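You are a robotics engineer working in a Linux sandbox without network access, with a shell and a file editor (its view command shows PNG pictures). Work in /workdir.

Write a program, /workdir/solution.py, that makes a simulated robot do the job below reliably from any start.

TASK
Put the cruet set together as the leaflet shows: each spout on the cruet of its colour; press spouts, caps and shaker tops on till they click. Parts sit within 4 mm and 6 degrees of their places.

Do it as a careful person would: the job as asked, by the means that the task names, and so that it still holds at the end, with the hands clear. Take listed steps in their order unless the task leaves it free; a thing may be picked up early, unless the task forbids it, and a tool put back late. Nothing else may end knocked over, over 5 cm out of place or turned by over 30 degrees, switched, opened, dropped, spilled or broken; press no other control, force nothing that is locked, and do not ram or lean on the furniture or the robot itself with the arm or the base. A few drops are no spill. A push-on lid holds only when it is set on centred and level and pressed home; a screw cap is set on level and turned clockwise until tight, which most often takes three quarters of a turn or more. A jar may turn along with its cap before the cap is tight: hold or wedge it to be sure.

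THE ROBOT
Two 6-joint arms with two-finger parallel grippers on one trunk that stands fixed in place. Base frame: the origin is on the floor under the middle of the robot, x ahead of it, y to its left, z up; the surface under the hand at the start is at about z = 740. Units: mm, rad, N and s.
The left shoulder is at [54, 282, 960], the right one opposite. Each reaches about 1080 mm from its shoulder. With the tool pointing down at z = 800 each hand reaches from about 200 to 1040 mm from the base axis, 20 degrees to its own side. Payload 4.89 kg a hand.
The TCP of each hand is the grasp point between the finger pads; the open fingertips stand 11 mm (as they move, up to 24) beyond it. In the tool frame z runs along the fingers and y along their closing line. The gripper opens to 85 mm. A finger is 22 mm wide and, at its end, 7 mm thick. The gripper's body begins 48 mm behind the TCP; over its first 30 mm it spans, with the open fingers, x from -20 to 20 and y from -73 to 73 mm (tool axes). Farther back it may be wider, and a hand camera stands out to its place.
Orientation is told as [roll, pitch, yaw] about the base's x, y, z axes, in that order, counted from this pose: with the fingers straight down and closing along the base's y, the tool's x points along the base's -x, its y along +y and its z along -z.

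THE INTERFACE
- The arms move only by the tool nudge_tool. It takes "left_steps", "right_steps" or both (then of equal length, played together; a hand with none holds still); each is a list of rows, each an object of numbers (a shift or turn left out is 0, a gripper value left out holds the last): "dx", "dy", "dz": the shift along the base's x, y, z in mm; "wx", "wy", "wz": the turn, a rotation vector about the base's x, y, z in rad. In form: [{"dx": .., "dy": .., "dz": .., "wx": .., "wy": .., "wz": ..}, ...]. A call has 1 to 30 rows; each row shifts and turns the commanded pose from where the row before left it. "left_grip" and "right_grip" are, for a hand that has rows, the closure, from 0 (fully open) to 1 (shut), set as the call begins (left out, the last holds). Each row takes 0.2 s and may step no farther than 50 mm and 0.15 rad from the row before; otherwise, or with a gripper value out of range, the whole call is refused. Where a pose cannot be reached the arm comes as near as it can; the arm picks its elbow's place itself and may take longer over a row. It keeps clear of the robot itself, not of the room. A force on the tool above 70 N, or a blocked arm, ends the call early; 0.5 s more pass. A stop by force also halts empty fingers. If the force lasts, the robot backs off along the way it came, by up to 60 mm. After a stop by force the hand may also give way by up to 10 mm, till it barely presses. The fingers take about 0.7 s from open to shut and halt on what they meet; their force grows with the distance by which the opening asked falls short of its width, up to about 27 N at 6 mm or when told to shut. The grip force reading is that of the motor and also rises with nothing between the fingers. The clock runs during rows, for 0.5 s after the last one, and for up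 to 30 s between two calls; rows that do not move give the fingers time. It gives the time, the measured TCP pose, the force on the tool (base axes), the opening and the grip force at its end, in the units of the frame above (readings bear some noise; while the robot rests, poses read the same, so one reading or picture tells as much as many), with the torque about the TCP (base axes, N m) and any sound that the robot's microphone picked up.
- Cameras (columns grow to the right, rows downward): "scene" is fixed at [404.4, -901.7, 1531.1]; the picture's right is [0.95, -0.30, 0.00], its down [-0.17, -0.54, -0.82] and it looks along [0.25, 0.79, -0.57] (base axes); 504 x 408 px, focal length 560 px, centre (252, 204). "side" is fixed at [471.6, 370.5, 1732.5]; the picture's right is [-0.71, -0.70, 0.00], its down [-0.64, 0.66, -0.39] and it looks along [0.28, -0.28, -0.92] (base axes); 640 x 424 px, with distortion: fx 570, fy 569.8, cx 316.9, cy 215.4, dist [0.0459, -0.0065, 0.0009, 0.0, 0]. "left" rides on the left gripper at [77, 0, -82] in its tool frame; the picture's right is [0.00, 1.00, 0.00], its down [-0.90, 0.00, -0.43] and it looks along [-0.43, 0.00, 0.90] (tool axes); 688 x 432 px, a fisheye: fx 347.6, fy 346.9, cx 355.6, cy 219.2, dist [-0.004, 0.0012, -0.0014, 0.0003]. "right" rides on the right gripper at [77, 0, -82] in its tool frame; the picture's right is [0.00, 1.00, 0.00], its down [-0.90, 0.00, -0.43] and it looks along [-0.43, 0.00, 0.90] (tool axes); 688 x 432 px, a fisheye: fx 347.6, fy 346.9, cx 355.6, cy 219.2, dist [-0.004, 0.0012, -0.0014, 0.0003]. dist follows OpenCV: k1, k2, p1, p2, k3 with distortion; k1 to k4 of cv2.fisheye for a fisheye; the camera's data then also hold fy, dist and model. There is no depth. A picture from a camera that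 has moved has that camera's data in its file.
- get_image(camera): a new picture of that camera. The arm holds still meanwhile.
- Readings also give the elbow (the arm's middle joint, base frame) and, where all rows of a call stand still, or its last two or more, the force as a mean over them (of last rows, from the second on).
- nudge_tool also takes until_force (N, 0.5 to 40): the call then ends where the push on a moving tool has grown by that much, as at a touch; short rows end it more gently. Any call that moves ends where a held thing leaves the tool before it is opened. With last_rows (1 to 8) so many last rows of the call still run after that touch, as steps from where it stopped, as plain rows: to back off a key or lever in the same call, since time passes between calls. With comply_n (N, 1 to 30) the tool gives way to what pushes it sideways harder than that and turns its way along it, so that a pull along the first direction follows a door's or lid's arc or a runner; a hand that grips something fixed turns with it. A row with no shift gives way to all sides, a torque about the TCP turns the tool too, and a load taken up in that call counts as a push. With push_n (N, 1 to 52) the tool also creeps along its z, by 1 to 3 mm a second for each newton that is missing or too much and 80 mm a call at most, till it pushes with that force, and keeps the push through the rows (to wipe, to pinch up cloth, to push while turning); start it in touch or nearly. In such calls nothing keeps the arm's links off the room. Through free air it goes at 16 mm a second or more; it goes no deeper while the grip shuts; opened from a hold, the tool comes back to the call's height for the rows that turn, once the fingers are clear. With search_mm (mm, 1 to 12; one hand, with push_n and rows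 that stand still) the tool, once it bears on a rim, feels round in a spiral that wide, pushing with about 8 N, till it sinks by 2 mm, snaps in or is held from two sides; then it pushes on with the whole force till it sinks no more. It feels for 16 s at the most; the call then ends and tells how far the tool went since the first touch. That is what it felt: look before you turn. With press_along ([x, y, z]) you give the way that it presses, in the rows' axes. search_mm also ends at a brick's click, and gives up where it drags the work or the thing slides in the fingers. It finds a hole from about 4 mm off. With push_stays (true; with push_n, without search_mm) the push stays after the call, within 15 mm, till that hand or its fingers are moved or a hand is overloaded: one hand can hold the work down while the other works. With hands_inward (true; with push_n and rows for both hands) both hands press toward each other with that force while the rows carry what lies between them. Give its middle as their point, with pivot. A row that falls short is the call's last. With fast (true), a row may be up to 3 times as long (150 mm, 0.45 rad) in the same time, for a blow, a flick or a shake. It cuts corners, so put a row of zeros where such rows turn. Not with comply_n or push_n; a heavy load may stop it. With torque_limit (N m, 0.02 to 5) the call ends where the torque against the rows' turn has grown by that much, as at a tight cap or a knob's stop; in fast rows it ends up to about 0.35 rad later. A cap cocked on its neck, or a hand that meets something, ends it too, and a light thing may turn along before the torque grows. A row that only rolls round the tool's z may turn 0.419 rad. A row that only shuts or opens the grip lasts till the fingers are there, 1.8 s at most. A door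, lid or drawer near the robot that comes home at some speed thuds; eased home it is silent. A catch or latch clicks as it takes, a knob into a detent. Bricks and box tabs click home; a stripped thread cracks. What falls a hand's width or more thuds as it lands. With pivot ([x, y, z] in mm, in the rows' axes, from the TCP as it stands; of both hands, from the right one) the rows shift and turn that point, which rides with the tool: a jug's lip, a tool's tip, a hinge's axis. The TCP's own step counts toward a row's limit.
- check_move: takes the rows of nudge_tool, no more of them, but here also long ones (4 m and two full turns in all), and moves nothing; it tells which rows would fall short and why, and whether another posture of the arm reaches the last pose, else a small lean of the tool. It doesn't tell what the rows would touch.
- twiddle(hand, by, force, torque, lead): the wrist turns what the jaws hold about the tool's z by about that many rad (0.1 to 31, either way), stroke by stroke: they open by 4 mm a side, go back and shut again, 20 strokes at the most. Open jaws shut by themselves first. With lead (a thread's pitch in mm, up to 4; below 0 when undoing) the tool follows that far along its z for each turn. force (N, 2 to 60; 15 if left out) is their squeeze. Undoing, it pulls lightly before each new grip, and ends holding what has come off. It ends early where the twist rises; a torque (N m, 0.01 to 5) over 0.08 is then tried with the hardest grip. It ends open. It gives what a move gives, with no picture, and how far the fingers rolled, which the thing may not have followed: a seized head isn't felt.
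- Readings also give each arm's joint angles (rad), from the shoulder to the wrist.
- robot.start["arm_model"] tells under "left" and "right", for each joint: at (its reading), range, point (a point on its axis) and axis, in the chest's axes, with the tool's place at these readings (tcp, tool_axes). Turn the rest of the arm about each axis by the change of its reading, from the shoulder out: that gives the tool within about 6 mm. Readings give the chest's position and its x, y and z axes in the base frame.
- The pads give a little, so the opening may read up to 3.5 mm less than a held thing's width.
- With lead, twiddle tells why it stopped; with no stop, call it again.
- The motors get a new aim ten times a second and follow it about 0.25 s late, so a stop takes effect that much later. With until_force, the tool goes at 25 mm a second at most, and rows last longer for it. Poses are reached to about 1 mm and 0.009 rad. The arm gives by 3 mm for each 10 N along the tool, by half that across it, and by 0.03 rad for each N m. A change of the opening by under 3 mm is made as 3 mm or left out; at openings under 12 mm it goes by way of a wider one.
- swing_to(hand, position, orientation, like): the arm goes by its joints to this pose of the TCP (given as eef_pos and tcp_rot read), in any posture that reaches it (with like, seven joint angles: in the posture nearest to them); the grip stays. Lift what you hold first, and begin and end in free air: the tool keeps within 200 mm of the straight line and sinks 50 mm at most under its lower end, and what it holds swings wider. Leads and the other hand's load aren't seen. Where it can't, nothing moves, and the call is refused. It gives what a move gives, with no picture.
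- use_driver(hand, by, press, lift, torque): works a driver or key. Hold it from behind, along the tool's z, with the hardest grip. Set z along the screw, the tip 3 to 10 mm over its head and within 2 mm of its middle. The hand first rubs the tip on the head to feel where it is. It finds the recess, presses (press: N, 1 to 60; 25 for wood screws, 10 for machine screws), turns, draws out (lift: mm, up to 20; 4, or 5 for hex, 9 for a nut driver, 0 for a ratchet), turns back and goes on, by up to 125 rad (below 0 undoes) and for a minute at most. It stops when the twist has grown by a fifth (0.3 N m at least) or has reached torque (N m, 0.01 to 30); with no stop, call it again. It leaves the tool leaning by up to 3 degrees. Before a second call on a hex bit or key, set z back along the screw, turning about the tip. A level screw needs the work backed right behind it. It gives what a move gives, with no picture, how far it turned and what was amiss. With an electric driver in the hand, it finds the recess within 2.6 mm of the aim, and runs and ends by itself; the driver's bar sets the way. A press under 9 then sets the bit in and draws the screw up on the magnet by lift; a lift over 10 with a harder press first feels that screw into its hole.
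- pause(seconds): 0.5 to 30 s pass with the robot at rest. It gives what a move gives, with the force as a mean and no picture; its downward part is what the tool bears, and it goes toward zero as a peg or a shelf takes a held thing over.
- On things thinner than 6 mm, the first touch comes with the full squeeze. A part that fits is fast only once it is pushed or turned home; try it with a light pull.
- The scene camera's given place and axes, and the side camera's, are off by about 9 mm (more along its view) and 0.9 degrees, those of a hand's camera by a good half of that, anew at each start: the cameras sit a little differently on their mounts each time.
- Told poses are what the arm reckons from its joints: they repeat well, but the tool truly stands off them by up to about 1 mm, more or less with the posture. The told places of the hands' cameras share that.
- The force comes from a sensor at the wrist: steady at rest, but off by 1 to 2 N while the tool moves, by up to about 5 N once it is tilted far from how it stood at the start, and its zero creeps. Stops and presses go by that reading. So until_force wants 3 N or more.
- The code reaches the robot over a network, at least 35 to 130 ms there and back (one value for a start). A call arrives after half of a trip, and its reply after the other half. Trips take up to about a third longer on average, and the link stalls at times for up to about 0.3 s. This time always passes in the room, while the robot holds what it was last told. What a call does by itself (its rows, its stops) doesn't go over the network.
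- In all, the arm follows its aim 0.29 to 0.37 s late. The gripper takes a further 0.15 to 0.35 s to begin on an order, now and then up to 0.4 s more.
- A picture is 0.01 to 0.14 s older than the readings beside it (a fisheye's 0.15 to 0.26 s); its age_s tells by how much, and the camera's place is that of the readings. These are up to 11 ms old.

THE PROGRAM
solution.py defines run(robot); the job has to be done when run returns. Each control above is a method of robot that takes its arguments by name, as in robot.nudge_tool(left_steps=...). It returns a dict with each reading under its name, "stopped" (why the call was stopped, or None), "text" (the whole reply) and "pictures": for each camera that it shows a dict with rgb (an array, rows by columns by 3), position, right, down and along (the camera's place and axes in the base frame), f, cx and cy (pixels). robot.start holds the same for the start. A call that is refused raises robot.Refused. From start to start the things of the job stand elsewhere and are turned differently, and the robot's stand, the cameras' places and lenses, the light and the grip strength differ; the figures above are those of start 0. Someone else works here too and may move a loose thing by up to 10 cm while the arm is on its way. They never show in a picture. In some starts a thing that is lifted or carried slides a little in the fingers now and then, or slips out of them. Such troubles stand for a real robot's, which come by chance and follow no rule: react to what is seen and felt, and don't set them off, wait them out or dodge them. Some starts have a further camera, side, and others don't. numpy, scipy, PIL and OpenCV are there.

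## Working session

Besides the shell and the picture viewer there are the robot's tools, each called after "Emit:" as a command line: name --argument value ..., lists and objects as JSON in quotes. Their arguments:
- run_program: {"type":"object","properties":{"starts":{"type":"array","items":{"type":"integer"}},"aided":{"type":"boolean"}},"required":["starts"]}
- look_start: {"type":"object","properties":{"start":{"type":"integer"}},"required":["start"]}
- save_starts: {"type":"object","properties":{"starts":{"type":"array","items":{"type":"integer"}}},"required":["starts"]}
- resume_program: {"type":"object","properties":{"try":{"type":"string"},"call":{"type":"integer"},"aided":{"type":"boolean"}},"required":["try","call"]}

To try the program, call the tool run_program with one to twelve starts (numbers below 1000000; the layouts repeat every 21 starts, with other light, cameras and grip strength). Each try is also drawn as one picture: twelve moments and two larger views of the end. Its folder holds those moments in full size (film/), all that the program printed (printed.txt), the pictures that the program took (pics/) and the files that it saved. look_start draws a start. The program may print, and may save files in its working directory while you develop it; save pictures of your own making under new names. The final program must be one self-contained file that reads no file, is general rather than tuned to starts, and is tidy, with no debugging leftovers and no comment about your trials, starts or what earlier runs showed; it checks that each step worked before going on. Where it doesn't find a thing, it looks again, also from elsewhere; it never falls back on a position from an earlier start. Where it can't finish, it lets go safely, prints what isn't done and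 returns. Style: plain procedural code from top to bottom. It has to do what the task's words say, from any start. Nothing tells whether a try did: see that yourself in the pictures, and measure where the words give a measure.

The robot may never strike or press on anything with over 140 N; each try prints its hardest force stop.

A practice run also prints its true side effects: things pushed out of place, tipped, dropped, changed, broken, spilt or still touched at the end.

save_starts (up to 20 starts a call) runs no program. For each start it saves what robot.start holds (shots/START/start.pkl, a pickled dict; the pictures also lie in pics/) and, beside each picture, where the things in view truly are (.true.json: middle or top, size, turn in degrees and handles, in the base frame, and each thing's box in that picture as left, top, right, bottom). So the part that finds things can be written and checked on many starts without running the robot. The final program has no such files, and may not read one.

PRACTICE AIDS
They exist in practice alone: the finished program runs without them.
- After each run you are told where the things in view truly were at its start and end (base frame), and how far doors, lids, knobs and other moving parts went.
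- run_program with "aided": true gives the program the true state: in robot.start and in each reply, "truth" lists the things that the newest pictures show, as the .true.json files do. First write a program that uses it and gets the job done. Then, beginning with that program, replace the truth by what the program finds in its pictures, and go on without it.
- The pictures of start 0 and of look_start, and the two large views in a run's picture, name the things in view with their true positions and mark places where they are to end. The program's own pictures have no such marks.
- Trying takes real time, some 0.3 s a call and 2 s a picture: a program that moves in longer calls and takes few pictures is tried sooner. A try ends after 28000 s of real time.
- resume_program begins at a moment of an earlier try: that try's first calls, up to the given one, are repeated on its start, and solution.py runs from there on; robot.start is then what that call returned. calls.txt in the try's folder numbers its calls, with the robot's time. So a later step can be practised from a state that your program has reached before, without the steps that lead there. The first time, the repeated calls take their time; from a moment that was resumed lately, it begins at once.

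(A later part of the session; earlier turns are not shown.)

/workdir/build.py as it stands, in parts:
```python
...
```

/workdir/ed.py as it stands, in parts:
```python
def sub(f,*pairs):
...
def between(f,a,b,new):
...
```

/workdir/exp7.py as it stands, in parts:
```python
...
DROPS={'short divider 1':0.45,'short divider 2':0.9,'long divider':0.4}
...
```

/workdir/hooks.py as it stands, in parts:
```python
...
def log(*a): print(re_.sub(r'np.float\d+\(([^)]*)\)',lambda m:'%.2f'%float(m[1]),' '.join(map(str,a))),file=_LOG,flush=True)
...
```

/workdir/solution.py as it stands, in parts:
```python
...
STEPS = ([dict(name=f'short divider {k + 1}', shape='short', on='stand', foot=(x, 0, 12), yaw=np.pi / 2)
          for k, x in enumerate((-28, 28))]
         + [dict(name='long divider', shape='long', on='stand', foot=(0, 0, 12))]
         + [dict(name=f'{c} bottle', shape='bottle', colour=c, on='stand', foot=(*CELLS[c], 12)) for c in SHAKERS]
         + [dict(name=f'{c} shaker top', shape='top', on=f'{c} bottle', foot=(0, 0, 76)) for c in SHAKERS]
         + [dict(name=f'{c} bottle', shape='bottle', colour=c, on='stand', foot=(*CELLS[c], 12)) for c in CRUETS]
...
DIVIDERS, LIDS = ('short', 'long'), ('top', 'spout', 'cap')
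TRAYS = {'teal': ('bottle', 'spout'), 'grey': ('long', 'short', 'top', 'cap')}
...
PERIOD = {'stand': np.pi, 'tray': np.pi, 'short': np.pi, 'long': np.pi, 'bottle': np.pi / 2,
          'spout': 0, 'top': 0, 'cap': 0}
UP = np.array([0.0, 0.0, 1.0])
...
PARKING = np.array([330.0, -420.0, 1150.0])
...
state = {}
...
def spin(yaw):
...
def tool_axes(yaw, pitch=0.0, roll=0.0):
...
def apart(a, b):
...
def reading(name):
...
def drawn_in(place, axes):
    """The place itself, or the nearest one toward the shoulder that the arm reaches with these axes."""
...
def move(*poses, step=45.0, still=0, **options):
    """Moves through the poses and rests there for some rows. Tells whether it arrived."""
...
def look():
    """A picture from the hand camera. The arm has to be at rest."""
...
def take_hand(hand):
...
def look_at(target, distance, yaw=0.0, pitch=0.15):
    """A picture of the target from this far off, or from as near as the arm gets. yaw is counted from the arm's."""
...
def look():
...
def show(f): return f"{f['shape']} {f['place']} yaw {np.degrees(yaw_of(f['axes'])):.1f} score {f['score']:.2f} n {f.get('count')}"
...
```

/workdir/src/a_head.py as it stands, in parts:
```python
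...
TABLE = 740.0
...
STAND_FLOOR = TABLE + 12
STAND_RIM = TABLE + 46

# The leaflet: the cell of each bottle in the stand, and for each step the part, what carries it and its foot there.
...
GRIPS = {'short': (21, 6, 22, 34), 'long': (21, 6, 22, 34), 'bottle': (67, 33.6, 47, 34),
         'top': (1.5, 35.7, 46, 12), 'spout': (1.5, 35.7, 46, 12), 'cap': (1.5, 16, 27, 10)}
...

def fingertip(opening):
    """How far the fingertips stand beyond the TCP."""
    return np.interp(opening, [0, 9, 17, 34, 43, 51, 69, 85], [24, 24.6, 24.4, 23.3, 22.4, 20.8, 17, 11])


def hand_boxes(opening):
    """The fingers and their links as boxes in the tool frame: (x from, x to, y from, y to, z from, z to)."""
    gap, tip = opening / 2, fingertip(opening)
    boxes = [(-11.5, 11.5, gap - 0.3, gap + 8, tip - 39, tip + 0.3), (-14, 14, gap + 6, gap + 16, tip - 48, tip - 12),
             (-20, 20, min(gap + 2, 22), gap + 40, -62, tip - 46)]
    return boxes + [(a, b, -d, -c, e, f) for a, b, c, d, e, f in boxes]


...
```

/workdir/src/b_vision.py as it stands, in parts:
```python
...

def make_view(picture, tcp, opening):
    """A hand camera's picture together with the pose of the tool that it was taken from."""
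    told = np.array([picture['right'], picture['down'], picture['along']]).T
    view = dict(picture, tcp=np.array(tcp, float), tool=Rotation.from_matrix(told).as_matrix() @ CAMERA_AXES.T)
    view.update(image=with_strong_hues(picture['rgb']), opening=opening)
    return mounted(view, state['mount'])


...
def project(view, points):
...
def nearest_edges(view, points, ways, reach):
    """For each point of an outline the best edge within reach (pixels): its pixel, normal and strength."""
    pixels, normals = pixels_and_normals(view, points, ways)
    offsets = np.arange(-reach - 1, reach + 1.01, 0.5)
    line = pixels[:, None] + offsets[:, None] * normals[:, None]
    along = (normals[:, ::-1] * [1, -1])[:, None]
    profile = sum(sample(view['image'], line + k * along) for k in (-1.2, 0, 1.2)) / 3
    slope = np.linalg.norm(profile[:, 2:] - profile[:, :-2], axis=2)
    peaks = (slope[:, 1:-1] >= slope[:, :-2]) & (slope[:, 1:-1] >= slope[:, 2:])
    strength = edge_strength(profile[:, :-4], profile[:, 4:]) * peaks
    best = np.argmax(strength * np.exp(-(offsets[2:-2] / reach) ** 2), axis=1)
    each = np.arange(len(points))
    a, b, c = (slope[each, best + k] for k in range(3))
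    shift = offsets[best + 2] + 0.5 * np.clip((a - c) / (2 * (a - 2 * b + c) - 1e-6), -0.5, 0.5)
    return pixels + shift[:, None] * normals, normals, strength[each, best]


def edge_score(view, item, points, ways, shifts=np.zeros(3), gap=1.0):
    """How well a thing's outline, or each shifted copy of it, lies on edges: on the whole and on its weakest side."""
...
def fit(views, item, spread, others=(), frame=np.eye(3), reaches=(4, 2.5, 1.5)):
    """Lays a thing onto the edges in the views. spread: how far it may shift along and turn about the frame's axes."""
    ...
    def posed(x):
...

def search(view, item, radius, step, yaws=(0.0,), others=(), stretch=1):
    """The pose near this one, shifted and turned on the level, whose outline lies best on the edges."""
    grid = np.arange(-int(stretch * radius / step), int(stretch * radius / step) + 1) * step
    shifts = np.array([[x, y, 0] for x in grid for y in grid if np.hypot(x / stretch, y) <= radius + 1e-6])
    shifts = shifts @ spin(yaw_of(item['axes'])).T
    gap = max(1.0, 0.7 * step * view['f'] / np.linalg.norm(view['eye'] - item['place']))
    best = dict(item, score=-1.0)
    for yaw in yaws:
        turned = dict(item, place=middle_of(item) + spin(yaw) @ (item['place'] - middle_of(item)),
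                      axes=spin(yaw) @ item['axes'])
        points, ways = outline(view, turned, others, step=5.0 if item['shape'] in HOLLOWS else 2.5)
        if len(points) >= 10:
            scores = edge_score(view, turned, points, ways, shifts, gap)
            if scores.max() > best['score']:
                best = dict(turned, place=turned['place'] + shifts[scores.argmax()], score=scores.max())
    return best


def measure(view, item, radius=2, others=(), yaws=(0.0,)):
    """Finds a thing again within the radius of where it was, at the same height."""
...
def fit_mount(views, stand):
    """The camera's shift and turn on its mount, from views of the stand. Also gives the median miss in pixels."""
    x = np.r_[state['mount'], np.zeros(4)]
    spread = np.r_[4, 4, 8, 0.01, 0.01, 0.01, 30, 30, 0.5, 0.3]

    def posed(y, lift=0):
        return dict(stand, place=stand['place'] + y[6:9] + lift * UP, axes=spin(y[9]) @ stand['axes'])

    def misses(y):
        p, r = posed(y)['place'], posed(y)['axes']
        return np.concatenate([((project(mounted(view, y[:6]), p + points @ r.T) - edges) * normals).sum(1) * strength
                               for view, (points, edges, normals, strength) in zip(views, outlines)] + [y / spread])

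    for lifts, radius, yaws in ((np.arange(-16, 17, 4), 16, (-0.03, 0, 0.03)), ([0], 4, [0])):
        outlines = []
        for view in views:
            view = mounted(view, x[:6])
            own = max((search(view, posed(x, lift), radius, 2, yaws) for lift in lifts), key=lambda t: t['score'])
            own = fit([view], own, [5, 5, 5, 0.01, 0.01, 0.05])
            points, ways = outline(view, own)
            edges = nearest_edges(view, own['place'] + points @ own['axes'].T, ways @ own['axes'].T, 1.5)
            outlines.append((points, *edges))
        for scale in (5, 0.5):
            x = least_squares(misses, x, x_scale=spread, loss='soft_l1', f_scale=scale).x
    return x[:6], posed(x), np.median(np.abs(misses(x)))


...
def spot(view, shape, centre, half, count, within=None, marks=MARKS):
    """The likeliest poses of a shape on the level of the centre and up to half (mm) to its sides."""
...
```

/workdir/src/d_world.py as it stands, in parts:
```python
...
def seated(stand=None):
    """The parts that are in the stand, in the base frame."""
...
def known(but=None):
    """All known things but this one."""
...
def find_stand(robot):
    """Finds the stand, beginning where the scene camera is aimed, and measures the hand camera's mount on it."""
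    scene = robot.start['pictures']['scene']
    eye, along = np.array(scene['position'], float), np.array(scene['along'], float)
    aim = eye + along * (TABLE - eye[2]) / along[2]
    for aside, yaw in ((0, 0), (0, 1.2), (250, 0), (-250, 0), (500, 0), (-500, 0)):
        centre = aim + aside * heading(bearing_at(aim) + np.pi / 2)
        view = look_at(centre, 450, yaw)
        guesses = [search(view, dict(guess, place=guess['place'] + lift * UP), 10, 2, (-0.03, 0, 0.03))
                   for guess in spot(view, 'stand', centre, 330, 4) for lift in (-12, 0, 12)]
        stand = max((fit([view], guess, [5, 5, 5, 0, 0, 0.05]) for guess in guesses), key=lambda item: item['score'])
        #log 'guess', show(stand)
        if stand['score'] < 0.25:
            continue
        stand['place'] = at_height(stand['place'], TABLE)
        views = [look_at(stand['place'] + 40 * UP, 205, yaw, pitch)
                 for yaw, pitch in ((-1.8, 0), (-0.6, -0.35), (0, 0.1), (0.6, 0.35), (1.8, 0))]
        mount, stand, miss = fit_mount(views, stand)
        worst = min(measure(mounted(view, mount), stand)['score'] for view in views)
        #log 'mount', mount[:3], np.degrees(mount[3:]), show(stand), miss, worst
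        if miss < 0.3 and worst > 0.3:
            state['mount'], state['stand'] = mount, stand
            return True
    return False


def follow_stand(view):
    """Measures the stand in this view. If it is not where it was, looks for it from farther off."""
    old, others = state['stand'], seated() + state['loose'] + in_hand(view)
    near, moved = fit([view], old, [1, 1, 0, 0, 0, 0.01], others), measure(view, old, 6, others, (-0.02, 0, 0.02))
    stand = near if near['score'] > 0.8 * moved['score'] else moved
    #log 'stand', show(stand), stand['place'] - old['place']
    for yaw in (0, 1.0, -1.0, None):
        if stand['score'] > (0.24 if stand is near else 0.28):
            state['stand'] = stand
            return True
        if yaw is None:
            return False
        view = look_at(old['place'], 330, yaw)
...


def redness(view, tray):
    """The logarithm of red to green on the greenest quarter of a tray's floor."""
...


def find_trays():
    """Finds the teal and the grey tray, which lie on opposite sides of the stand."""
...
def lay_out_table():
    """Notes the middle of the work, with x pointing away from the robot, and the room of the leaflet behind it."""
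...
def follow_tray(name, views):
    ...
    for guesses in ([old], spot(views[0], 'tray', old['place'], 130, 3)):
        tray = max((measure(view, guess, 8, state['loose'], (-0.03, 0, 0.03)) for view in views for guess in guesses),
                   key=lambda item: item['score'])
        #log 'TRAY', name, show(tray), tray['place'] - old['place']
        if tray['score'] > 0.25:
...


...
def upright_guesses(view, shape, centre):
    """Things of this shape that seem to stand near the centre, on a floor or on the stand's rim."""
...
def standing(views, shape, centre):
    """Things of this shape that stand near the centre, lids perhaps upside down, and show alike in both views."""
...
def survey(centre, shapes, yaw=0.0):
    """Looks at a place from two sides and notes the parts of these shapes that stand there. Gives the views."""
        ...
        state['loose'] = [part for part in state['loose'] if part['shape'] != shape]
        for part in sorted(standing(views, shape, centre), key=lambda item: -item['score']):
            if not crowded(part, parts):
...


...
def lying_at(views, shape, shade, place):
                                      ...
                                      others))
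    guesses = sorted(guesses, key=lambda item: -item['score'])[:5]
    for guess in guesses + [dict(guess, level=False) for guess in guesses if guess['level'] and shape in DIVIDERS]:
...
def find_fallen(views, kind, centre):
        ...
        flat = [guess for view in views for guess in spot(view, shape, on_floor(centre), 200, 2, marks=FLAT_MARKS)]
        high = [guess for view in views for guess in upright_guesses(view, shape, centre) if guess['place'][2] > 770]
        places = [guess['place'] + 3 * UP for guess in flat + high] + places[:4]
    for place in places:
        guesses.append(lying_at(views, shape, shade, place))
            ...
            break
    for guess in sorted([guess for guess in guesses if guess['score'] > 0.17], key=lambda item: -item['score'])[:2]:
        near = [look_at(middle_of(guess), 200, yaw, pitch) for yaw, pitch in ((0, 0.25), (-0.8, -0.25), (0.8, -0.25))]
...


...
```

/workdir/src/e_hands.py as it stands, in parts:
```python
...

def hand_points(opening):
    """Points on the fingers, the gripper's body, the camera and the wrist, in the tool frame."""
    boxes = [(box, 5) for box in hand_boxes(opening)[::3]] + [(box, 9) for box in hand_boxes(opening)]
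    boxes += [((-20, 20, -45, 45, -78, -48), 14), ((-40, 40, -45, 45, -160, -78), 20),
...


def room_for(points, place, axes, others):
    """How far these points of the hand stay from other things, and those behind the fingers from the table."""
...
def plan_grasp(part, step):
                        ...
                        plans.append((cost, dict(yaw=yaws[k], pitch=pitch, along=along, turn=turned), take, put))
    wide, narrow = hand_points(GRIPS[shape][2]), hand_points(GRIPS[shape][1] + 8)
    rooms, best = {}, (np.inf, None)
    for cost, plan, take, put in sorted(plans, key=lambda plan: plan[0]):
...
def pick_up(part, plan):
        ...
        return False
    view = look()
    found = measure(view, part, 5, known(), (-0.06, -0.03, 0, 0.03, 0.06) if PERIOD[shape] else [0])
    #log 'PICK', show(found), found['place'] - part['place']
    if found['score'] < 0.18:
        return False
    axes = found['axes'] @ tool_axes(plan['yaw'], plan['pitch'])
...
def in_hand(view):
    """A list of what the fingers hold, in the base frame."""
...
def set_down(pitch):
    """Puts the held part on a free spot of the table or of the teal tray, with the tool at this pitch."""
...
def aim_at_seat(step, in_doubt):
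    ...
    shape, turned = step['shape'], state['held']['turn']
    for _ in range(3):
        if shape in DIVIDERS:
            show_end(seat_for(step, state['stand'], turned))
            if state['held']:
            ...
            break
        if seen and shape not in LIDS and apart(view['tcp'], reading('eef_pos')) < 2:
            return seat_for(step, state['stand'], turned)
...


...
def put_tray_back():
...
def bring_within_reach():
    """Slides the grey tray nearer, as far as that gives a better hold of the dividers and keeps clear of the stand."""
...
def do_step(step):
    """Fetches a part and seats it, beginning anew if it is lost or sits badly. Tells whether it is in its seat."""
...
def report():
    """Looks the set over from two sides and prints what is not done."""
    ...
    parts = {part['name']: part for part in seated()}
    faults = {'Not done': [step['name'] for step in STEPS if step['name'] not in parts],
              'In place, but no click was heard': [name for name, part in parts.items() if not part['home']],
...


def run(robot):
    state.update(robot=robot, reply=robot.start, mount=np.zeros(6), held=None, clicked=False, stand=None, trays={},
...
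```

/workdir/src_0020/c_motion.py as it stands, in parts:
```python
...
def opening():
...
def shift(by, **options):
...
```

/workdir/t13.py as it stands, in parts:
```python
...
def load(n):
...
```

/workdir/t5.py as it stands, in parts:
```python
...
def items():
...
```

View /workdir/v/a.png

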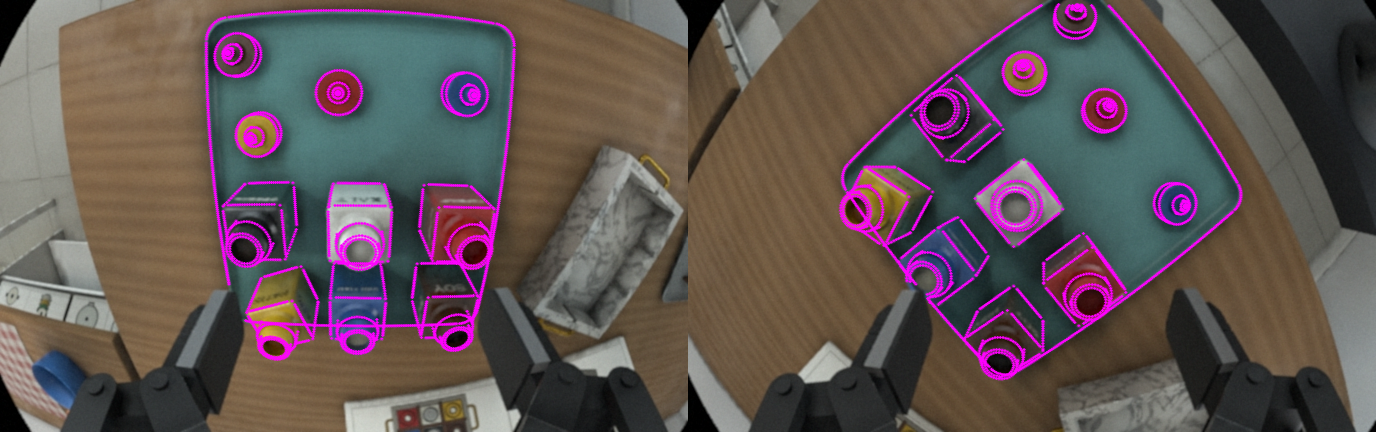

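```bash
cd /workdir && python3 - <<'E'
import re,glob,pickle,numpy as np
errs=[]
for f in sorted(glob.glob('runs/01[12368]_*/log.txt')):
    for l in open(f):
        if l.startswith('PICK'):
            m=re.search(r'score (\S+) n \S+ \[(.*)\]',l)
            if m: errs.append((np.hypot(*[float(x) for x in m[2].split()][:2]),float(m[1]),f[5:-8],l.split()[1]))
e=np.array([x[0] for x in errs]); print(len(e),np.percentile(e,[50,90,99]))
print([(round(a,1),b,c,d) for a,b,c,d in errs if a>3.5 or b<0.2])
for D in sorted(glob.glob('runs/01[01238]_*/')):
    prev=None; out=[]
    for f in sorted(glob.glob(D+'v*.pkl')):
        v=pickle.load(open(f,'rb')); T=v.get('truth')
        if not T: continue
        cur={}
        for t in T: cur.setdefault(t['name'],[]).append(np.array(t['centre']))
        if prev:
            for k,cs in cur.items():
                if len(cs)==1 and k in prev and len(prev[k])==1 and 'divider' not in k and 'cap' not in k:
                    d=cs[0]-prev[k][0]
                    if np.hypot(*d[:2])>6 and abs(d[2])<2 and cs[0][2]<790: out.append((f[-7:-4],k[:12],d[:2].tolist()))
        prev={**(prev or {}),**cur}
    if out: print(D[5:-1],out[:4])
E
```

```text
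634 [0.72666925 1.968004   3.96899152]
[(np.float64(2.2), 0.01, '011_start21', 'spout'), (np.float64(0.9), 0.16, '011_start21', 'cap'), (np.float64(4.7), 0.34, '011_start24', 'short'), (np.float64(5.6), 0.32, '011_start25', 'short'), (np.float64(3.7), 0.33, '011_start33', 'short'), (np.float64(3.7), 0.24, '012_start33', 'cap'), (np.float64(4.3), 0.26, '012_start33', 'cap'), (np.float64(4.0), 0.28, '012_start33', 'cap'), (np.float64(1.2), 0.14, '013_start35', 'short'), (np.float64(1.2), 0.18, '013_start39', 'cap'), (np.float64(3.8), 0.52, '013_start47', 'short'), (np.float64(3.7), 0.55, '013_start47', 'long'), (np.float64(1.1), 0.0, '013_start47', 'spout'), (np.float64(3.7), 0.02, '016_start35', 'spout'), (np.float64(3.6), 0.31, '016_start37', 'long'), (np.float64(5.3), 0.56, '016_start47', 'long'), (np.float64(3.7), 0.3, '016_start47', 'cap'), (np.float64(2.3), 0.0, '018_start43', 'cap'), (np.float64(4.1), 0.36, '018_start47', 'top'), (np.float64(3.9), 0.37, '018_start47', 'top'), (np.float64(4.3), 0.31, '018_start47', 'cap'), (np.float64(3.0), 0.01, '018_start47', 'cap'), (np.float64(1.6), 0.19, '018_start50', 'cap'), (np.float64(0.8), 0.18, '018_start50', 'cap')]
010_start6 [('048', 'blue cruet s', [5.0, -54.0])]
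011_start21 [('051', 'yellow cruet', [40.0, 72.0])]
013_start37 [('052', 'yellow patis', [-2.0, -8.0])]
013_start47 [('059', 'yellow cruet', [78.0, -59.0])]
```

```bash
cd /workdir && python3 - <<'E'
import re,glob,numpy as np
from collections import defaultdict
S=defaultdict(list)
for f in sorted(glob.glob('runs/01[3689]_*/log.txt')):
    step=''
    for l in open(f):
        if l.startswith('====='): step=l[6:].strip()
        w=l.split()
        if w and w[0] in('PICK','SUPPORT','RESULT','stand','guess','TRAY'):
            m=re.search(r'score (\S+)',l); S[w[0],w[1] if w[0]!='TRAY' else ''].append((float(m[1]),f[5:8]+f[14:-8],step))
        if w and w[0]=='HELD': S['HELD',step.split()[-1] if 'divider' not in step else 'div'].append((float(w[1]),f[5:8]+f[14:-8],step))
        if w and w[0]=='mount': S['miss',''].append((-float(w[-2]),f[5:8]+f[14:-8],'')); S['worst',''].append((float(w[-1]),f[5:8]+f[14:-8],''))
for k,v in sorted(S.items()):
    v.sort(); print(k,len(v),'med %.2f'%np.median([x[0] for x in v]),[(round(a,2),b,c.split()[0] if c else '') for a,b,c in v[:5]])
E
```

```text
('HELD', 'bottle') 142 med 0.39 [(0.3, '01352', 'white'), (0.31, '01846', 'black'), (0.32, '01335', 'black'), (0.32, '01336', 'black'), (0.32, '01336', 'yellow')]
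('HELD', 'cap') 83 med 0.25 [(0.1, '01335', 'red'), (0.11, '01336', 'brown'), (0.11, '01336', 'yellow'), (0.13, '01339', 'brown'), (0.14, '01338', 'yellow')]
('HELD', 'div') 139 med 0.42 [(0.19, '01335', 'short'), (0.19, '01335', 'short'), (0.19, '01335', 'short'), (0.2, '01335', 'short'), (0.21, '01335', 'short')]
('HELD', 'spout') 88 med 0.32 [(0.25, '01848', 'yellow'), (0.25, '01955', 'yellow'), (0.26, '01848', 'blue'), (0.26, '01848', 'brown'), (0.27, '01338', 'blue')]
('HELD', 'top') 52 med 0.37 [(0.26, '01848', 'white'), (0.27, '01339', 'black'), (0.28, '01338', 'white'), (0.28, '01953', 'black'), (0.29, '01344', 'black')]
('PICK', 'bottle') 149 med 0.39 [(0.09, '01955', 'black'), (0.26, '01335', 'brown'), (0.26, '01846', 'black'), (0.27, '01846', 'brown'), (0.28, '01337', 'white')]
('PICK', 'cap') 89 med 0.34 [(0.0, '01843', 'red'), (0.01, '01847', 'blue'), (0.18, '01339', 'yellow'), (0.18, '01850', 'red'), (0.19, '01850', 'brown')]
('PICK', 'long') 37 med 0.41 [(0.06, '01955', 'long'), (0.13, '01955', 'long'), (0.16, '01955', 'long'), (0.2, '01337', 'long'), (0.21, '01335', 'long')]
('PICK', 'short') 58 med 0.41 [(0.05, '01955', 'short'), (0.11, '01955', 'short'), (0.14, '01335', 'short'), (0.2, '01335', 'short'), (0.2, '01953', 'short')]
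('PICK', 'spout') 96 med 0.38 [(0.0, '01347', 'yellow'), (0.02, '01635', 'brown'), (0.29, '01338', 'blue'), (0.3, '01339', 'blue'), (0.31, '01335', 'brown')]
('PICK', 'top') 49 med 0.38 [(0.24, '01955', 'black'), (0.25, '01848', 'white'), (0.25, '01953', 'white'), (0.27, '01848', 'black'), (0.3, '01338', 'black')]
('RESULT', 'black') 22 med 0.38 [(0.23, '01335', 'black'), (0.32, '01334', 'black'), (0.32, '01338', 'black'), (0.33, '01336', 'black'), (0.33, '01339', 'black')]
('RESULT', 'blue') 30 med 0.34 [(0.2, '01336', 'blue'), (0.26, '01335', 'blue'), (0.26, '01338', 'blue'), (0.27, '01336', 'blue'), (0.28, '01339', 'blue')]
('RESULT', 'bottle') 76 med 0.39 [(0.28, '01635', 'black'), (0.29, '01846', 'black'), (0.31, '01635', 'brown'), (0.31, '01955', 'brown'), (0.34, '01837', 'brown')]
('RESULT', 'brown') 31 med 0.33 [(0.24, '01339', 'brown'), (0.26, '01344', 'brown'), (0.26, '01347', 'brown'), (0.26, '01349', 'brown'), (0.27, '01334', 'brown')]
('RESULT', 'cap') 48 med 0.41 [(0.29, '01953', 'red'), (0.31, '01649', 'yellow'), (0.32, '01837', 'red'), (0.33, '01649', 'brown'), (0.35, '01649', 'blue')]
('RESULT', 'long') 23 med 0.50 [(0.31, '01336', 'long'), (0.35, '01334', 'long'), (0.39, '01335', 'long'), (0.39, '01846', 'long'), (0.41, '01635', 'long')]
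('RESULT', 'red') 27 med 0.34 [(0.18, '01339', 'red'), (0.26, '01334', 'red'), (0.27, '01340', 'red'), (0.27, '01349', 'red'), (0.28, '01335', 'red')]
('RESULT', 'short') 51 med 0.36 [(0.21, '01335', 'short'), (0.24, '01334', 'short'), (0.24, '01335', 'short'), (0.27, '01846', 'short'), (0.28, '01339', 'short')]
('RESULT', 'spout') 48 med 0.28 [(0.21, '01635', 'brown'), (0.23, '01845', 'brown'), (0.23, '01848', 'brown'), (0.24, '01837', 'red'), (0.25, '01635', 'blue')]
('RESULT', 'top') 24 med 0.41 [(0.35, '01850', 'white'), (0.36, '01649', 'white'), (0.37, '01635', 'black'), (0.37, '01635', 'white'), (0.37, '01845', 'white')]
('RESULT', 'white') 22 med 0.35 [(0.27, '01339', 'white'), (0.29, '01338', 'white'), (0.3, '01340', 'white'), (0.31, '01336', 'white'), (0.32, '01349', 'white')]
('RESULT', 'yellow') 30 med 0.35 [(0.27, '01336', 'yellow'), (0.27, '01338', 'yellow'), (0.29, '01339', 'yellow'), (0.3, '01335', 'yellow'), (0.31, '01335', 'yellow')]
('SUPPORT', 'bottle') 140 med 0.41 [(0.24, '01339', 'white'), (0.24, '01340', 'white'), (0.25, '01955', 'black'), (0.26, '01335', 'brown'), (0.3, '01334', 'brown')]
('SUPPORT', 'spout') 83 med 0.28 [(0.21, '01846', 'brown'), (0.21, '01848', 'blue'), (0.22, '01953', 'yellow'), (0.23, '01344', 'brown'), (0.23, '01344', 'red')]
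('TRAY', '') 91 med 0.54 [(0.32, '01955', 'long'), (0.33, '01955', 'long'), (0.34, '01955', 'short'), (0.35, '01843', ''), (0.36, '01635', '')]
('guess', 'stand') 26 med 0.43 [(0.31, '01348', ''), (0.32, '01848', ''), (0.38, '01955', ''), (0.4, '01334', ''), (0.4, '01847', '')]
('miss', '') 26 med -0.15 [(-0.22, '01635', ''), (-0.18, '01335', ''), (-0.17, '01347', ''), (-0.17, '01352', ''), (-0.17, '01847', '')]
('stand', 'again') 4 med 0.35 [(0.26, '01338', 'yellow'), (0.34, '01335', 'brown'), (0.36, '01335', 'blue'), (0.4, '01338', 'yellow')]
('stand', 'stand') 478 med 0.47 [(0.23, '01335', 'blue'), (0.27, '01335', 'brown'), (0.27, '01338', 'yellow'), (0.29, '01334', 'red'), (0.3, '01334', 'yellow')]
('worst', '') 26 med 0.42 [(0.4, '01339', ''), (0.4, '01837', ''), (0.4, '01635', ''), (0.4, '01637', ''), (0.4, '01352', '')]
```

```bash
cd /workdir && python3 - <<'E'
from ed import *
between('d_world.py','def follow_stand(','def redness(','''def stand_from_afar(yaw):
    """The likeliest pose of the stand in a new view from farther off, the same way round as before."""
    old = state['stand']
    view = look_at(old['place'], 330, yaw)
    guesses = [dict(guess, axes=guess['axes'] @ spin(np.pi * (guess['axes'][:, 0] @ old['axes'][:, 0] < 0)))
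               for guess in spot(view, 'stand', old['place'], 150, 5)]
    return best_of(measure(view, guess, 5, seated(guess) + in_hand(view), (-0.02, 0, 0.02))
                   for guess in guesses + [old])


def follow_stand(view):
    """Measures the stand in this view or, if it is not where it was, from farther off. Tells whether it was seen."""
    others = seated() + state['loose'] + in_hand(view)
    near = fit([view], state['stand'], [1, 1, 0, 0, 0, 0.01], others)
    moved = measure(view, state['stand'], 6, others, (-0.02, 0, 0.02))
    stand, needed = (near, 0.24) if near['score'] > 0.8 * moved['score'] else (moved, 0.28)
    #log 'stand', show(stand), stand['place'] - state['stand']['place']
    for yaw in (0, 1.0, -1.0):
        if stand['score'] < needed:
            stand, needed = stand_from_afar(yaw), 0.25
            #log 'stand again', show(stand), stand['place'] - state['stand']['place']
    if stand['score'] >= needed:
        state['stand'] = stand
    return stand['score'] >= needed


''')
sub('b_vision.py',
("""def search(view, item, radius""","""def best_of(items):
    return max(items, key=lambda item: item['score'])


def ranked(items):
    return sorted(items, key=lambda item: -item['score'])


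def search(view, item, radius"""),
("own = max((search(view, posed(x, lift), radius, 2, yaws) for lift in lifts), key=lambda t: t['score'])","own = best_of(search(view, posed(x, lift), radius, 2, yaws) for lift in lifts)"))
sub('d_world.py',
("stand = max((fit([view], guess, [5, 5, 5, 0, 0, 0.05]) for guess in guesses), key=lambda item: item['score'])","stand = best_of(fit([view], guess, [5, 5, 5, 0, 0, 0.05]) for guess in guesses)"),
("""        tray = max((measure(view, guess, 8, state['loose'], (-0.03, 0, 0.03)) for view in views for guess in guesses),
                   key=lambda item: item['score'])
""","""        tray = best_of(measure(view, guess, 8, state['loose'], (-0.03, 0, 0.03)) for view in views for guess in guesses)
"""),
("sorted(standing(views, shape, centre), key=lambda item: -item['score'])","ranked(standing(views, shape, centre))"),
("sorted(guesses, key=lambda item: -item['score'])[:5]","ranked(guesses)[:5]"),
("sorted([guess for guess in guesses if guess['score'] > 0.17], key=lambda item: -item['score'])[:2]","ranked(guess for guess in guesses if guess['score'] > 0.17)[:2]"))
sub('e_hands.py',
("""    view = look()
    found = measure(view, part, 5, known(), (-0.06, -0.03, 0, 0.03, 0.06) if PERIOD[shape] else [0])
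    #log 'PICK', show(found), found['place'] - part['place']
    if found['score'] < 0.18:
""","""    view, yaws = look(), (-0.06, -0.03, 0, 0.03, 0.06) if PERIOD[shape] else [0]
    near, moved = (measure(view, part, radius, known(), yaws) for radius in (5, 15))
    found = moved if moved['score'] > near['score'] + 0.08 else near
    #log 'PICK', show(found), found['place'] - part['place']
    if found['score'] < 0.12:
"""),
("""    for _ in range(3):
        if shape in DIVIDERS:
            show_end""","""    for last in (False, False, True):
        if shape in DIVIDERS:
            show_end"""),
("if seen and shape not in LIDS and apart(view['tcp'], reading('eef_pos')) < 2:","if seen and shape not in LIDS and (last or apart(view['tcp'], reading('eef_pos')) < 2):"))
between('e_hands.py','def run(robot):',None,'''def assemble():
    """Finds the parts and seats them one after the other, as far as that succeeds."""
    if state['trays']:
        for name, shapes in TRAYS.items():
            survey(state['trays'][name]['place'], shapes)
        bring_within_reach()
    for step in STEPS:
        #log '=====', step['name']
        if not do_step(step):
            return
        if step['shape'] == 'long':
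            put_tray_back()


def run(robot):
    state.update(robot=robot, reply=robot.start, mount=np.zeros(6), held=None, clicked=False, stand=None, trays={},
                 loose=[], seated=[], shades={}, searches=0, slid=0.0)
    take_hand('right')
    move((PARKING, tool_axes(0)))
    take_hand('left')
    if not find_stand(robot):
        print('Nothing is done: the stand was not found.')
        return
    find_trays()
    lay_out_table()
    try:
        assemble()
    except robot.Refused as reason:
        print(f'The robot refused a move: {reason}')
        take_hand('left')
        if state['held']:
            set_down(0.0)
    #log '=====', 'end'
    put_tray_back()
    report()
    move((drawn_in(state['place'] + 120 * UP, state['axes']), state['axes']))
''')
E
python3 build.py && awk 'length>120 {print FILENAME": "FNR": "length": "$0}' solution.py; python3 - <<'E'
import re,ast
s=open('/workdir/solution.py').read(); t=ast.parse(s)
names=[n.name for n in t.body if isinstance(n,ast.FunctionDef)]+[x.id for n in t.body if isinstance(n,ast.Assign) for tg in n.targets for x in ast.walk(tg) if isinstance(x,ast.Name)]
print('unused',[n for n in names if len(re.findall(r'\b'+n+r'\b',s))<2])
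F={n.name for n in t.body if isinstance(n,ast.FunctionDef)}
for f in t.body:
    if isinstance(f,ast.FunctionDef):
        st={x.id for x in ast.walk(f) if isinstance(x,ast.Name) and isinstance(x.ctx,ast.Store)}|{a.arg for a in f.args.args}
        ld={x.id for x in ast.walk(f) if isinstance(x,ast.Name) and isinstance(x.ctx,ast.Load)}
        if st-ld-{'_'}: print(f.name,'unused local',st-ld-{'_'})
        if st&F: print(f.name,'shadows',st&F)
        import builtins
        allst={x.id for x in ast.walk(f) if isinstance(x,ast.Name) and isinstance(x.ctx,ast.Store)}|{a.arg for x in ast.walk(f) if isinstance(x,ast.arguments) for a in x.args+[y for y in (x.vararg,x.kwarg) if y]}|{x.name for x in ast.walk(f) if isinstance(x,(ast.FunctionDef,ast.ExceptHandler))}
        u=ld-allst-set(names)-set(dir(builtins))-{'np','cv2','Rotation','least_squares','linear_sum_assignment'}
        if u: print(f.name,'UNDEFINED',u)
E
```

```text
solution.py: 14: 123: CELLS = {'brown': (-56, 28), 'black': (0, 28), 'blue': (56, 28), 'yellow': (-56, -28), 'white': (0, -28), 'red': (56, -28)}
solution.py: 528: 124:     """For a tool pose: the wrist's distance from the shoulder, the last joint's angle, the arm's heading, the wrist's z."""
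solution.py: 750: 122:     pixels = project(view, tray['place'] + np.array([[120 * x, 140 * y, 4] for x in grid for y in grid]) @ tray['axes'].T)
solution.py: 1035: 122:         for pose, points, others in ((take, wide, known(part)), (put, narrow, known(support if shape in LIDS else part))):
solution.py: 1101: 124:     scores = edge_score(view, expected, points[ends], ways[ends], shifts) - 0.03 * (slides / play) ** 2 if ends.any() else 0
solution.py: 1224: 128:         tips -= axes[:, 2] * max(0, floor + 0.5 + np.abs(axes[2, :2]) @ [11.5, width / 2 + 8] - tips[2]) / max(0.3, -axes[2, 2])
solution.py: 1229: 121:                 total = cost + max(0, 3 - room_for(hand_points(wide), place, axes, others)) ** 2 / 4 + 5 / (wide - width)
solution.py: 1522: 121:               'Not seen in its place at the end': [name for name, part in parts.items() if part['shape'] in LIDS and max(
unused ['run', 'STAND_RIM']
fingertip shadows {'opening'}
hand_boxes shadows {'opening'}
make_view shadows {'opening'}
nearest_edges shadows {'shift'}
move UNDEFINED {'step', 'still'}
hand_points shadows {'opening'}
```

```bash
cd /workdir && python3 - <<'E'
from ed import *
sub('a_head.py',
("""CELLS = {'brown': (-56, 28), 'black': (0, 28), 'blue': (56, 28), 'yellow': (-56, -28), 'white': (0, -28), 'red': (56, -28)}""",
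"""CELLS = {'brown': (-56, 28), 'black': (0, 28), 'blue': (56, 28),
         'yellow': (-56, -28), 'white': (0, -28), 'red': (56, -28)}"""),
("STAND_RIM = TABLE + 46\n",""),
("""def fingertip(opening):
    \"\"\"How far the fingertips stand beyond the TCP.\"\"\"
    return np.interp(opening,""","""def fingertip(width):
    \"\"\"How far the fingertips stand beyond the TCP at this opening.\"\"\"
    return np.interp(width,"""),
("def hand_boxes(opening):","def hand_boxes(width):"),("gap, tip = opening / 2, fingertip(opening)","gap, tip = width / 2, fingertip(width)"))
sub('b_vision.py',("def make_view(picture, tcp, opening):","def make_view(picture, tcp, width):"),("opening=opening)","opening=width)"),
("""    shift = offsets[best + 2] + 0.5""","""    offset = offsets[best + 2] + 0.5"""),("pixels + shift[:, None] * normals","pixels + offset[:, None] * normals"))
sub('c_motion.py',("""\"\"\"For a tool pose: the wrist's distance from the shoulder, the last joint's angle, the arm's heading, the wrist's z.\"\"\"""",
"""\"\"\"For a tool pose: the wrist's distance from the shoulder, the last joint's angle, the heading, the wrist's z.\"\"\""""))
sub('d_world.py',
("""    pixels = project(view, tray['place'] + np.array([[120 * x, 140 * y, 4] for x in grid for y in grid]) @ tray['axes'].T)
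""","""    floor = np.array([[120 * x, 140 * y, 4] for x in grid for y in grid])
    pixels = project(view, tray['place'] + floor @ tray['axes'].T)
"""),
("""        high = [guess for view in views for guess in upright_guesses(view, shape, centre) if guess['place'][2] > 770]
""","""        high = [guess for view in views for guess in upright_guesses(view, shape, centre)
                if guess['place'][2] > STAND_FLOOR + 10]
"""))
sub('e_hands.py',
("""def hand_points(opening):""","""def hand_points(width):"""),
("for box in hand_boxes(opening)[::3]] + [(box, 9) for box in hand_boxes(opening)]","for box in hand_boxes(width)[::3]] + [(box, 9) for box in hand_boxes(width)]"),
("""    wide, narrow = hand_points(GRIPS[shape][2]), hand_points(GRIPS[shape][1] + 8)
    rooms, best""","""    hands = hand_points(GRIPS[shape][2]), hand_points(GRIPS[shape][1] + 8)
    neighbours = known(part), known(support if shape in LIDS else part)
    rooms, best"""),
("in ((take, wide, known(part)), (put, narrow, known(support if shape in LIDS else part))):","in zip((take, put), hands, neighbours):"),
("""    scores = edge_score(view, expected, points[ends], ways[ends], shifts) - 0.03 * (slides / play) ** 2 if ends.any() else 0
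    guess = dict(expected, place=expected['place'] + shifts[np.argmax(scores - 1e-6 * slides ** 2)])
""","""    scores = edge_score(view, expected, points[ends], ways[ends], shifts) if ends.any() else 0
    guess = dict(expected, place=expected['place'] + shifts[np.argmax(scores - 0.03 * (slides / play) ** 2)])
"""),
("""        tips -= axes[:, 2] * max(0, floor + 0.5 + np.abs(axes[2, :2]) @ [11.5, width / 2 + 8] - tips[2]) / max(0.3, -axes[2, 2])
        place = tips - fingertip(width) * axes[:, 2]
""","""        too_low = max(0, floor + 0.5 + np.abs(axes[2, :2]) @ [11.5, width / 2 + 8] - tips[2])
        place = tips - (fingertip(width) + too_low / max(0.3, -axes[2, 2])) * axes[:, 2]
"""),
("""                total = cost + max(0, 3 - room_for(hand_points(wide), place, axes, others)) ** 2 / 4 + 5 / (wide - width)
""","""                room = room_for(hand_points(wide), place, axes, others)
                total = cost + max(0, 3 - room) ** 2 / 4 + 5 / (wide - width)
"""),
("""    faults = {'Not done'""","""    unseen = [name for name, part in parts.items() if part['shape'] in LIDS
              and best_of(measure(view, part, 3, known(part)) for view in views)['score'] < 0.13]
    faults = {'Not done'"""),
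("""[name for name, part in parts.items() if part['shape'] in LIDS and max(
                  measure(view, part, 3, known(part))['score'] for view in views) < 0.13]}""","unseen}"))
E
python3 build.py && awk 'length>120 {print FILENAME": "FNR": "length": "$0}' solution.py; grep -n -B3 -A2 "^# ------" solution.py | head -70
python3 - <<'E'
s=open('/workdir/exp7.py').read()
s=s[:s.index('DROPS={')]+"""DROPS={'white bottle':0.6,'black shaker top':0.5,'brown bottle':0.75,'brown spout':0.7,'brown spout cap':0.45,'blue spout':0.85,'blue spout cap':0.7}
ONLY=list(DROPS)+['short divider 1','short divider 2','long divider','black bottle','blue bottle']
"""
open('/workdir/exp7.py','w').write(s)
E
```

```text
164-    """How far points lie outside an upright thing, seen from above."""
165-    return solid_distance((-np.inf, np.inf, *SOLIDS[item['shape']][0][2:]), (points - item['place']) @ item['axes'])
166-
167:# ---------------------------------------------------------------- pictures
168-
169-def with_strong_hues(rgb):
--
222-    return view['clear']
223-
224-
225:# ---------------------------------------------------------------- fitting shapes to edges
226-
227-def ring(z, a, b, radius, step):
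--
437-    return x[:6], posed(x), np.median(np.abs(misses(x)))
438-
439-
440:# ---------------------------------------------------------------- spotting things
441-
442-def spot(view, shape, centre, half, count, within=None, marks=MARKS):
--
510-    return scores
511-
512-
513:# ---------------------------------------------------------------- moving
514-
515-def reading(name):
--
665-    return look()
666-
667-
668:# ---------------------------------------------------------------- what is where
669-
670-def seated(stand=None):
--
960-        upright(part), bool(tray_under(part['place'])), apart(part['place'], state['shoulder'])))
961-
962-
963:# ---------------------------------------------------------------- taking hold
964-
965-def hand_points(width):
--
1159-         step=20, still=3)
1160-
1161-
1162:# ---------------------------------------------------------------- standing fallen parts up
1163-
1164-def room_at(part, others):
--
1293-        set_down(plan['pitch'])
1294-
1295-
1296:# ---------------------------------------------------------------- putting parts in
1297-
1298-def press(force, lowest):
--
1429-    return short
1430-
1431-
1432:# ---------------------------------------------------------------- the grey tray
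1433-
1434-def slide_tray(distance):
--
1480-        slide_tray(distance + 4)
1481-
1482-
1483:# ---------------------------------------------------------------- the job
1484-
1485-def do_step(step):
```

```bash
cd /workdir && sed -i '1i\\' src/b_vision.py && python3 build.py && sed -n 163,170p solution.py && python3 build.py hooks.py exp7.py
```

```text
def beside(item, points):
    """How far points lie outside an upright thing, seen from above."""
    return solid_distance((-np.inf, np.inf, *SOLIDS[item['shape']][0][2:]), (points - item['place']) @ item['axes'])


# ---------------------------------------------------------------- pictures

def with_strong_hues(rgb):
```

Emit:
run_program --starts '[35,44]' --aided true

```text
start 35: the program ran to its end; ended at 2020 s after 881 calls; force stops 0; side effects: none; picture: runs/022_start35/film.png
truly, at the start (base frame, mm): marble cruet stand middle [486.0, 563.0, 763.0], turned -24.0 degrees; short divider middle [450.0, 878.0, 761.0], turned -95.0 degrees; short divider middle [504.0, 874.0, 761.0], turned -95.0 degrees; long divider middle [559.0, 869.0, 761.0], turned -95.0 degrees; brown soy cruet middle [528.0, 369.0, 788.0], turned -90.0 degrees; blue vinegar cruet middle [527.0, 289.0, 788.0], turned -90.0 degrees; yellow patis cruet middle [536.0, 221.0, 788.0], turned 110.0 degrees; red ketchup cruet middle [448.0, 369.0, 788.0], turned -90.0 degrees; square salt shaker middle [447.0, 289.0, 788.0], turned -90.0 degrees; square pepper shaker middle [447.0, 209.0, 788.0], turned -90.0 degrees; brown cruet spout middle [309.0, 189.0, 760.0], turned -109.0 degrees; white spout cap middle [348.0, 963.0, 752.0], turned -95.0 degrees; blue cruet spout middle [343.0, 377.0, 760.0],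 turned -90.0 degrees; white spout cap middle [344.0, 913.0, 752.0], turned -95.0 degrees; yellow cruet spout middle [378.0, 205.0, 760.0], turned 128.0 degrees; white spout cap middle [340.0, 863.0, 752.0], turned -95.0 degrees
truly, at the end (base frame, mm): marble cruet stand middle [486.0, 563.0, 763.0], turned -24.0 degrees; short divider middle [512.0, 551.0, 769.0], turned -115.0 degrees; short divider middle [461.0, 575.0, 769.0], turned -114.0 degrees; long divider middle [487.0, 563.0, 769.0], turned 156.0 degrees; brown soy cruet middle [527.0, 514.0, 796.0], turned -115.0 degrees; blue vinegar cruet middle [425.0, 561.0, 796.0], turned -25.0 degrees; yellow patis cruet middle [536.0, 221.0, 788.0], turned 110.0 degrees; red ketchup cruet middle [444.0, 335.0, 788.0], turned -95.0 degrees; square salt shaker middle [499.0, 589.0, 796.0], turned -115.0 degrees; square pepper shaker middle [477.0, 538.0, 796.0], turned -26.0 degrees; brown cruet spout middle [390.0, 466.0, 753.0], turned 96.0 degrees; white spout cap middle [348.0, 963.0, 752.0], turned -95.0 degrees; blue cruet spout middle [425.0, 561.0, 844.0], turned -61.0 degrees; white spout cap middle [425.0, 561.0, 858.0], turned -134.0 degrees; yellow cruet spout middle [379.0, 205.0, 760.0], turned 128.0 degrees; white spout cap middle [449.0, 189.0, 786.0], turned -156.0 degrees
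Not done: black shaker top, white shaker top, yellow bottle, red bottle, yellow spout, red spout, yellow spout cap, red spout cap.
In place, but no click was heard: brown spout.

start 44: the program ran to its end; ended at 1131 s after 412 calls; force stops 0; side effects: none; picture: runs/022_start44/film.png
truly, at the start (base frame, mm): marble cruet stand middle [713.0, 14.0, 763.0], turned 169.0 degrees; short divider middle [989.0, 215.0, 761.0], turned -134.0 degrees; short divider middle [1029.0, 176.0, 761.0], turned -134.0 degrees; long divider middle [1069.0, 138.0, 761.0], turned -134.0 degrees; brown soy cruet middle [676.0, -230.0, 788.0], turned -132.0 degrees; blue vinegar cruet middle [622.0, -289.0, 788.0], turned -132.0 degrees; yellow patis cruet middle [583.0, -341.0, 788.0], turned 51.0 degrees; red ketchup cruet middle [617.0, -176.0, 788.0], turned -132.0 degrees; square salt shaker middle [563.0, -235.0, 788.0], turned -132.0 degrees; square pepper shaker middle [509.0, -294.0, 788.0], turned -132.0 degrees; brown cruet spout middle [466.0, -185.0, 760.0], turned -132.0 degrees; white spout cap middle [963.0, 343.0, 752.0], turned -134.0 degrees; blue cruet spout middle [544.0, -100.0, 760.0], turned -132.0 degrees; white spout cap middle [929.0, 307.0, 752.0], turned -134.0 degrees; yellow cruet spout middle [406.0, -224.0, 760.0], turned -14.0 degrees; white spout cap middle [894.0, 271.0, 752.0], turned -134.0 degrees
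truly, at the end (base frame, mm): marble cruet stand middle [713.0, 14.0, 763.0], turned 169.0 degrees; short divider middle [741.0, 9.0, 769.0], turned -101.0 degrees; short divider middle [686.0, 19.0, 769.0], turned -101.0 degrees; long divider middle [713.0, 14.0, 769.0], turned -11.0 degrees; brown soy cruet middle [762.0, -24.0, 796.0], turned -100.0 degrees; blue vinegar cruet middle [653.0, -3.0, 796.0], turned -101.0 degrees; yellow patis cruet middle [583.0, -343.0, 788.0], turned 51.0 degrees; red ketchup cruet middle [617.0, -177.0, 788.0], turned -132.0 degrees; square salt shaker middle [719.0, 42.0, 796.0], turned -101.0 degrees; square pepper shaker middle [710.0, -12.0, 796.0], turned -101.0 degrees; brown cruet spout middle [645.0, -303.0, 761.0], turned -108.0 degrees; white spout cap middle [968.0, 337.0, 752.0], turned -135.0 degrees; blue cruet spout middle [493.0, -273.0, 760.0], turned 168.0 degrees; white spout cap middle [933.0, 302.0, 752.0], turned -135.0 degrees; yellow cruet spout middle [406.0, -225.0, 760.0], turned -14.0 degrees; white spout cap middle [898.0, 266.0, 752.0], turned -135.0 degrees
Not done: white shaker top, yellow bottle, red bottle, brown spout, blue spout, yellow spout, red spout, brown spout cap, blue spout cap, yellow spout cap, red spout cap.
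Not seen in its place at the end: black shaker top.
```

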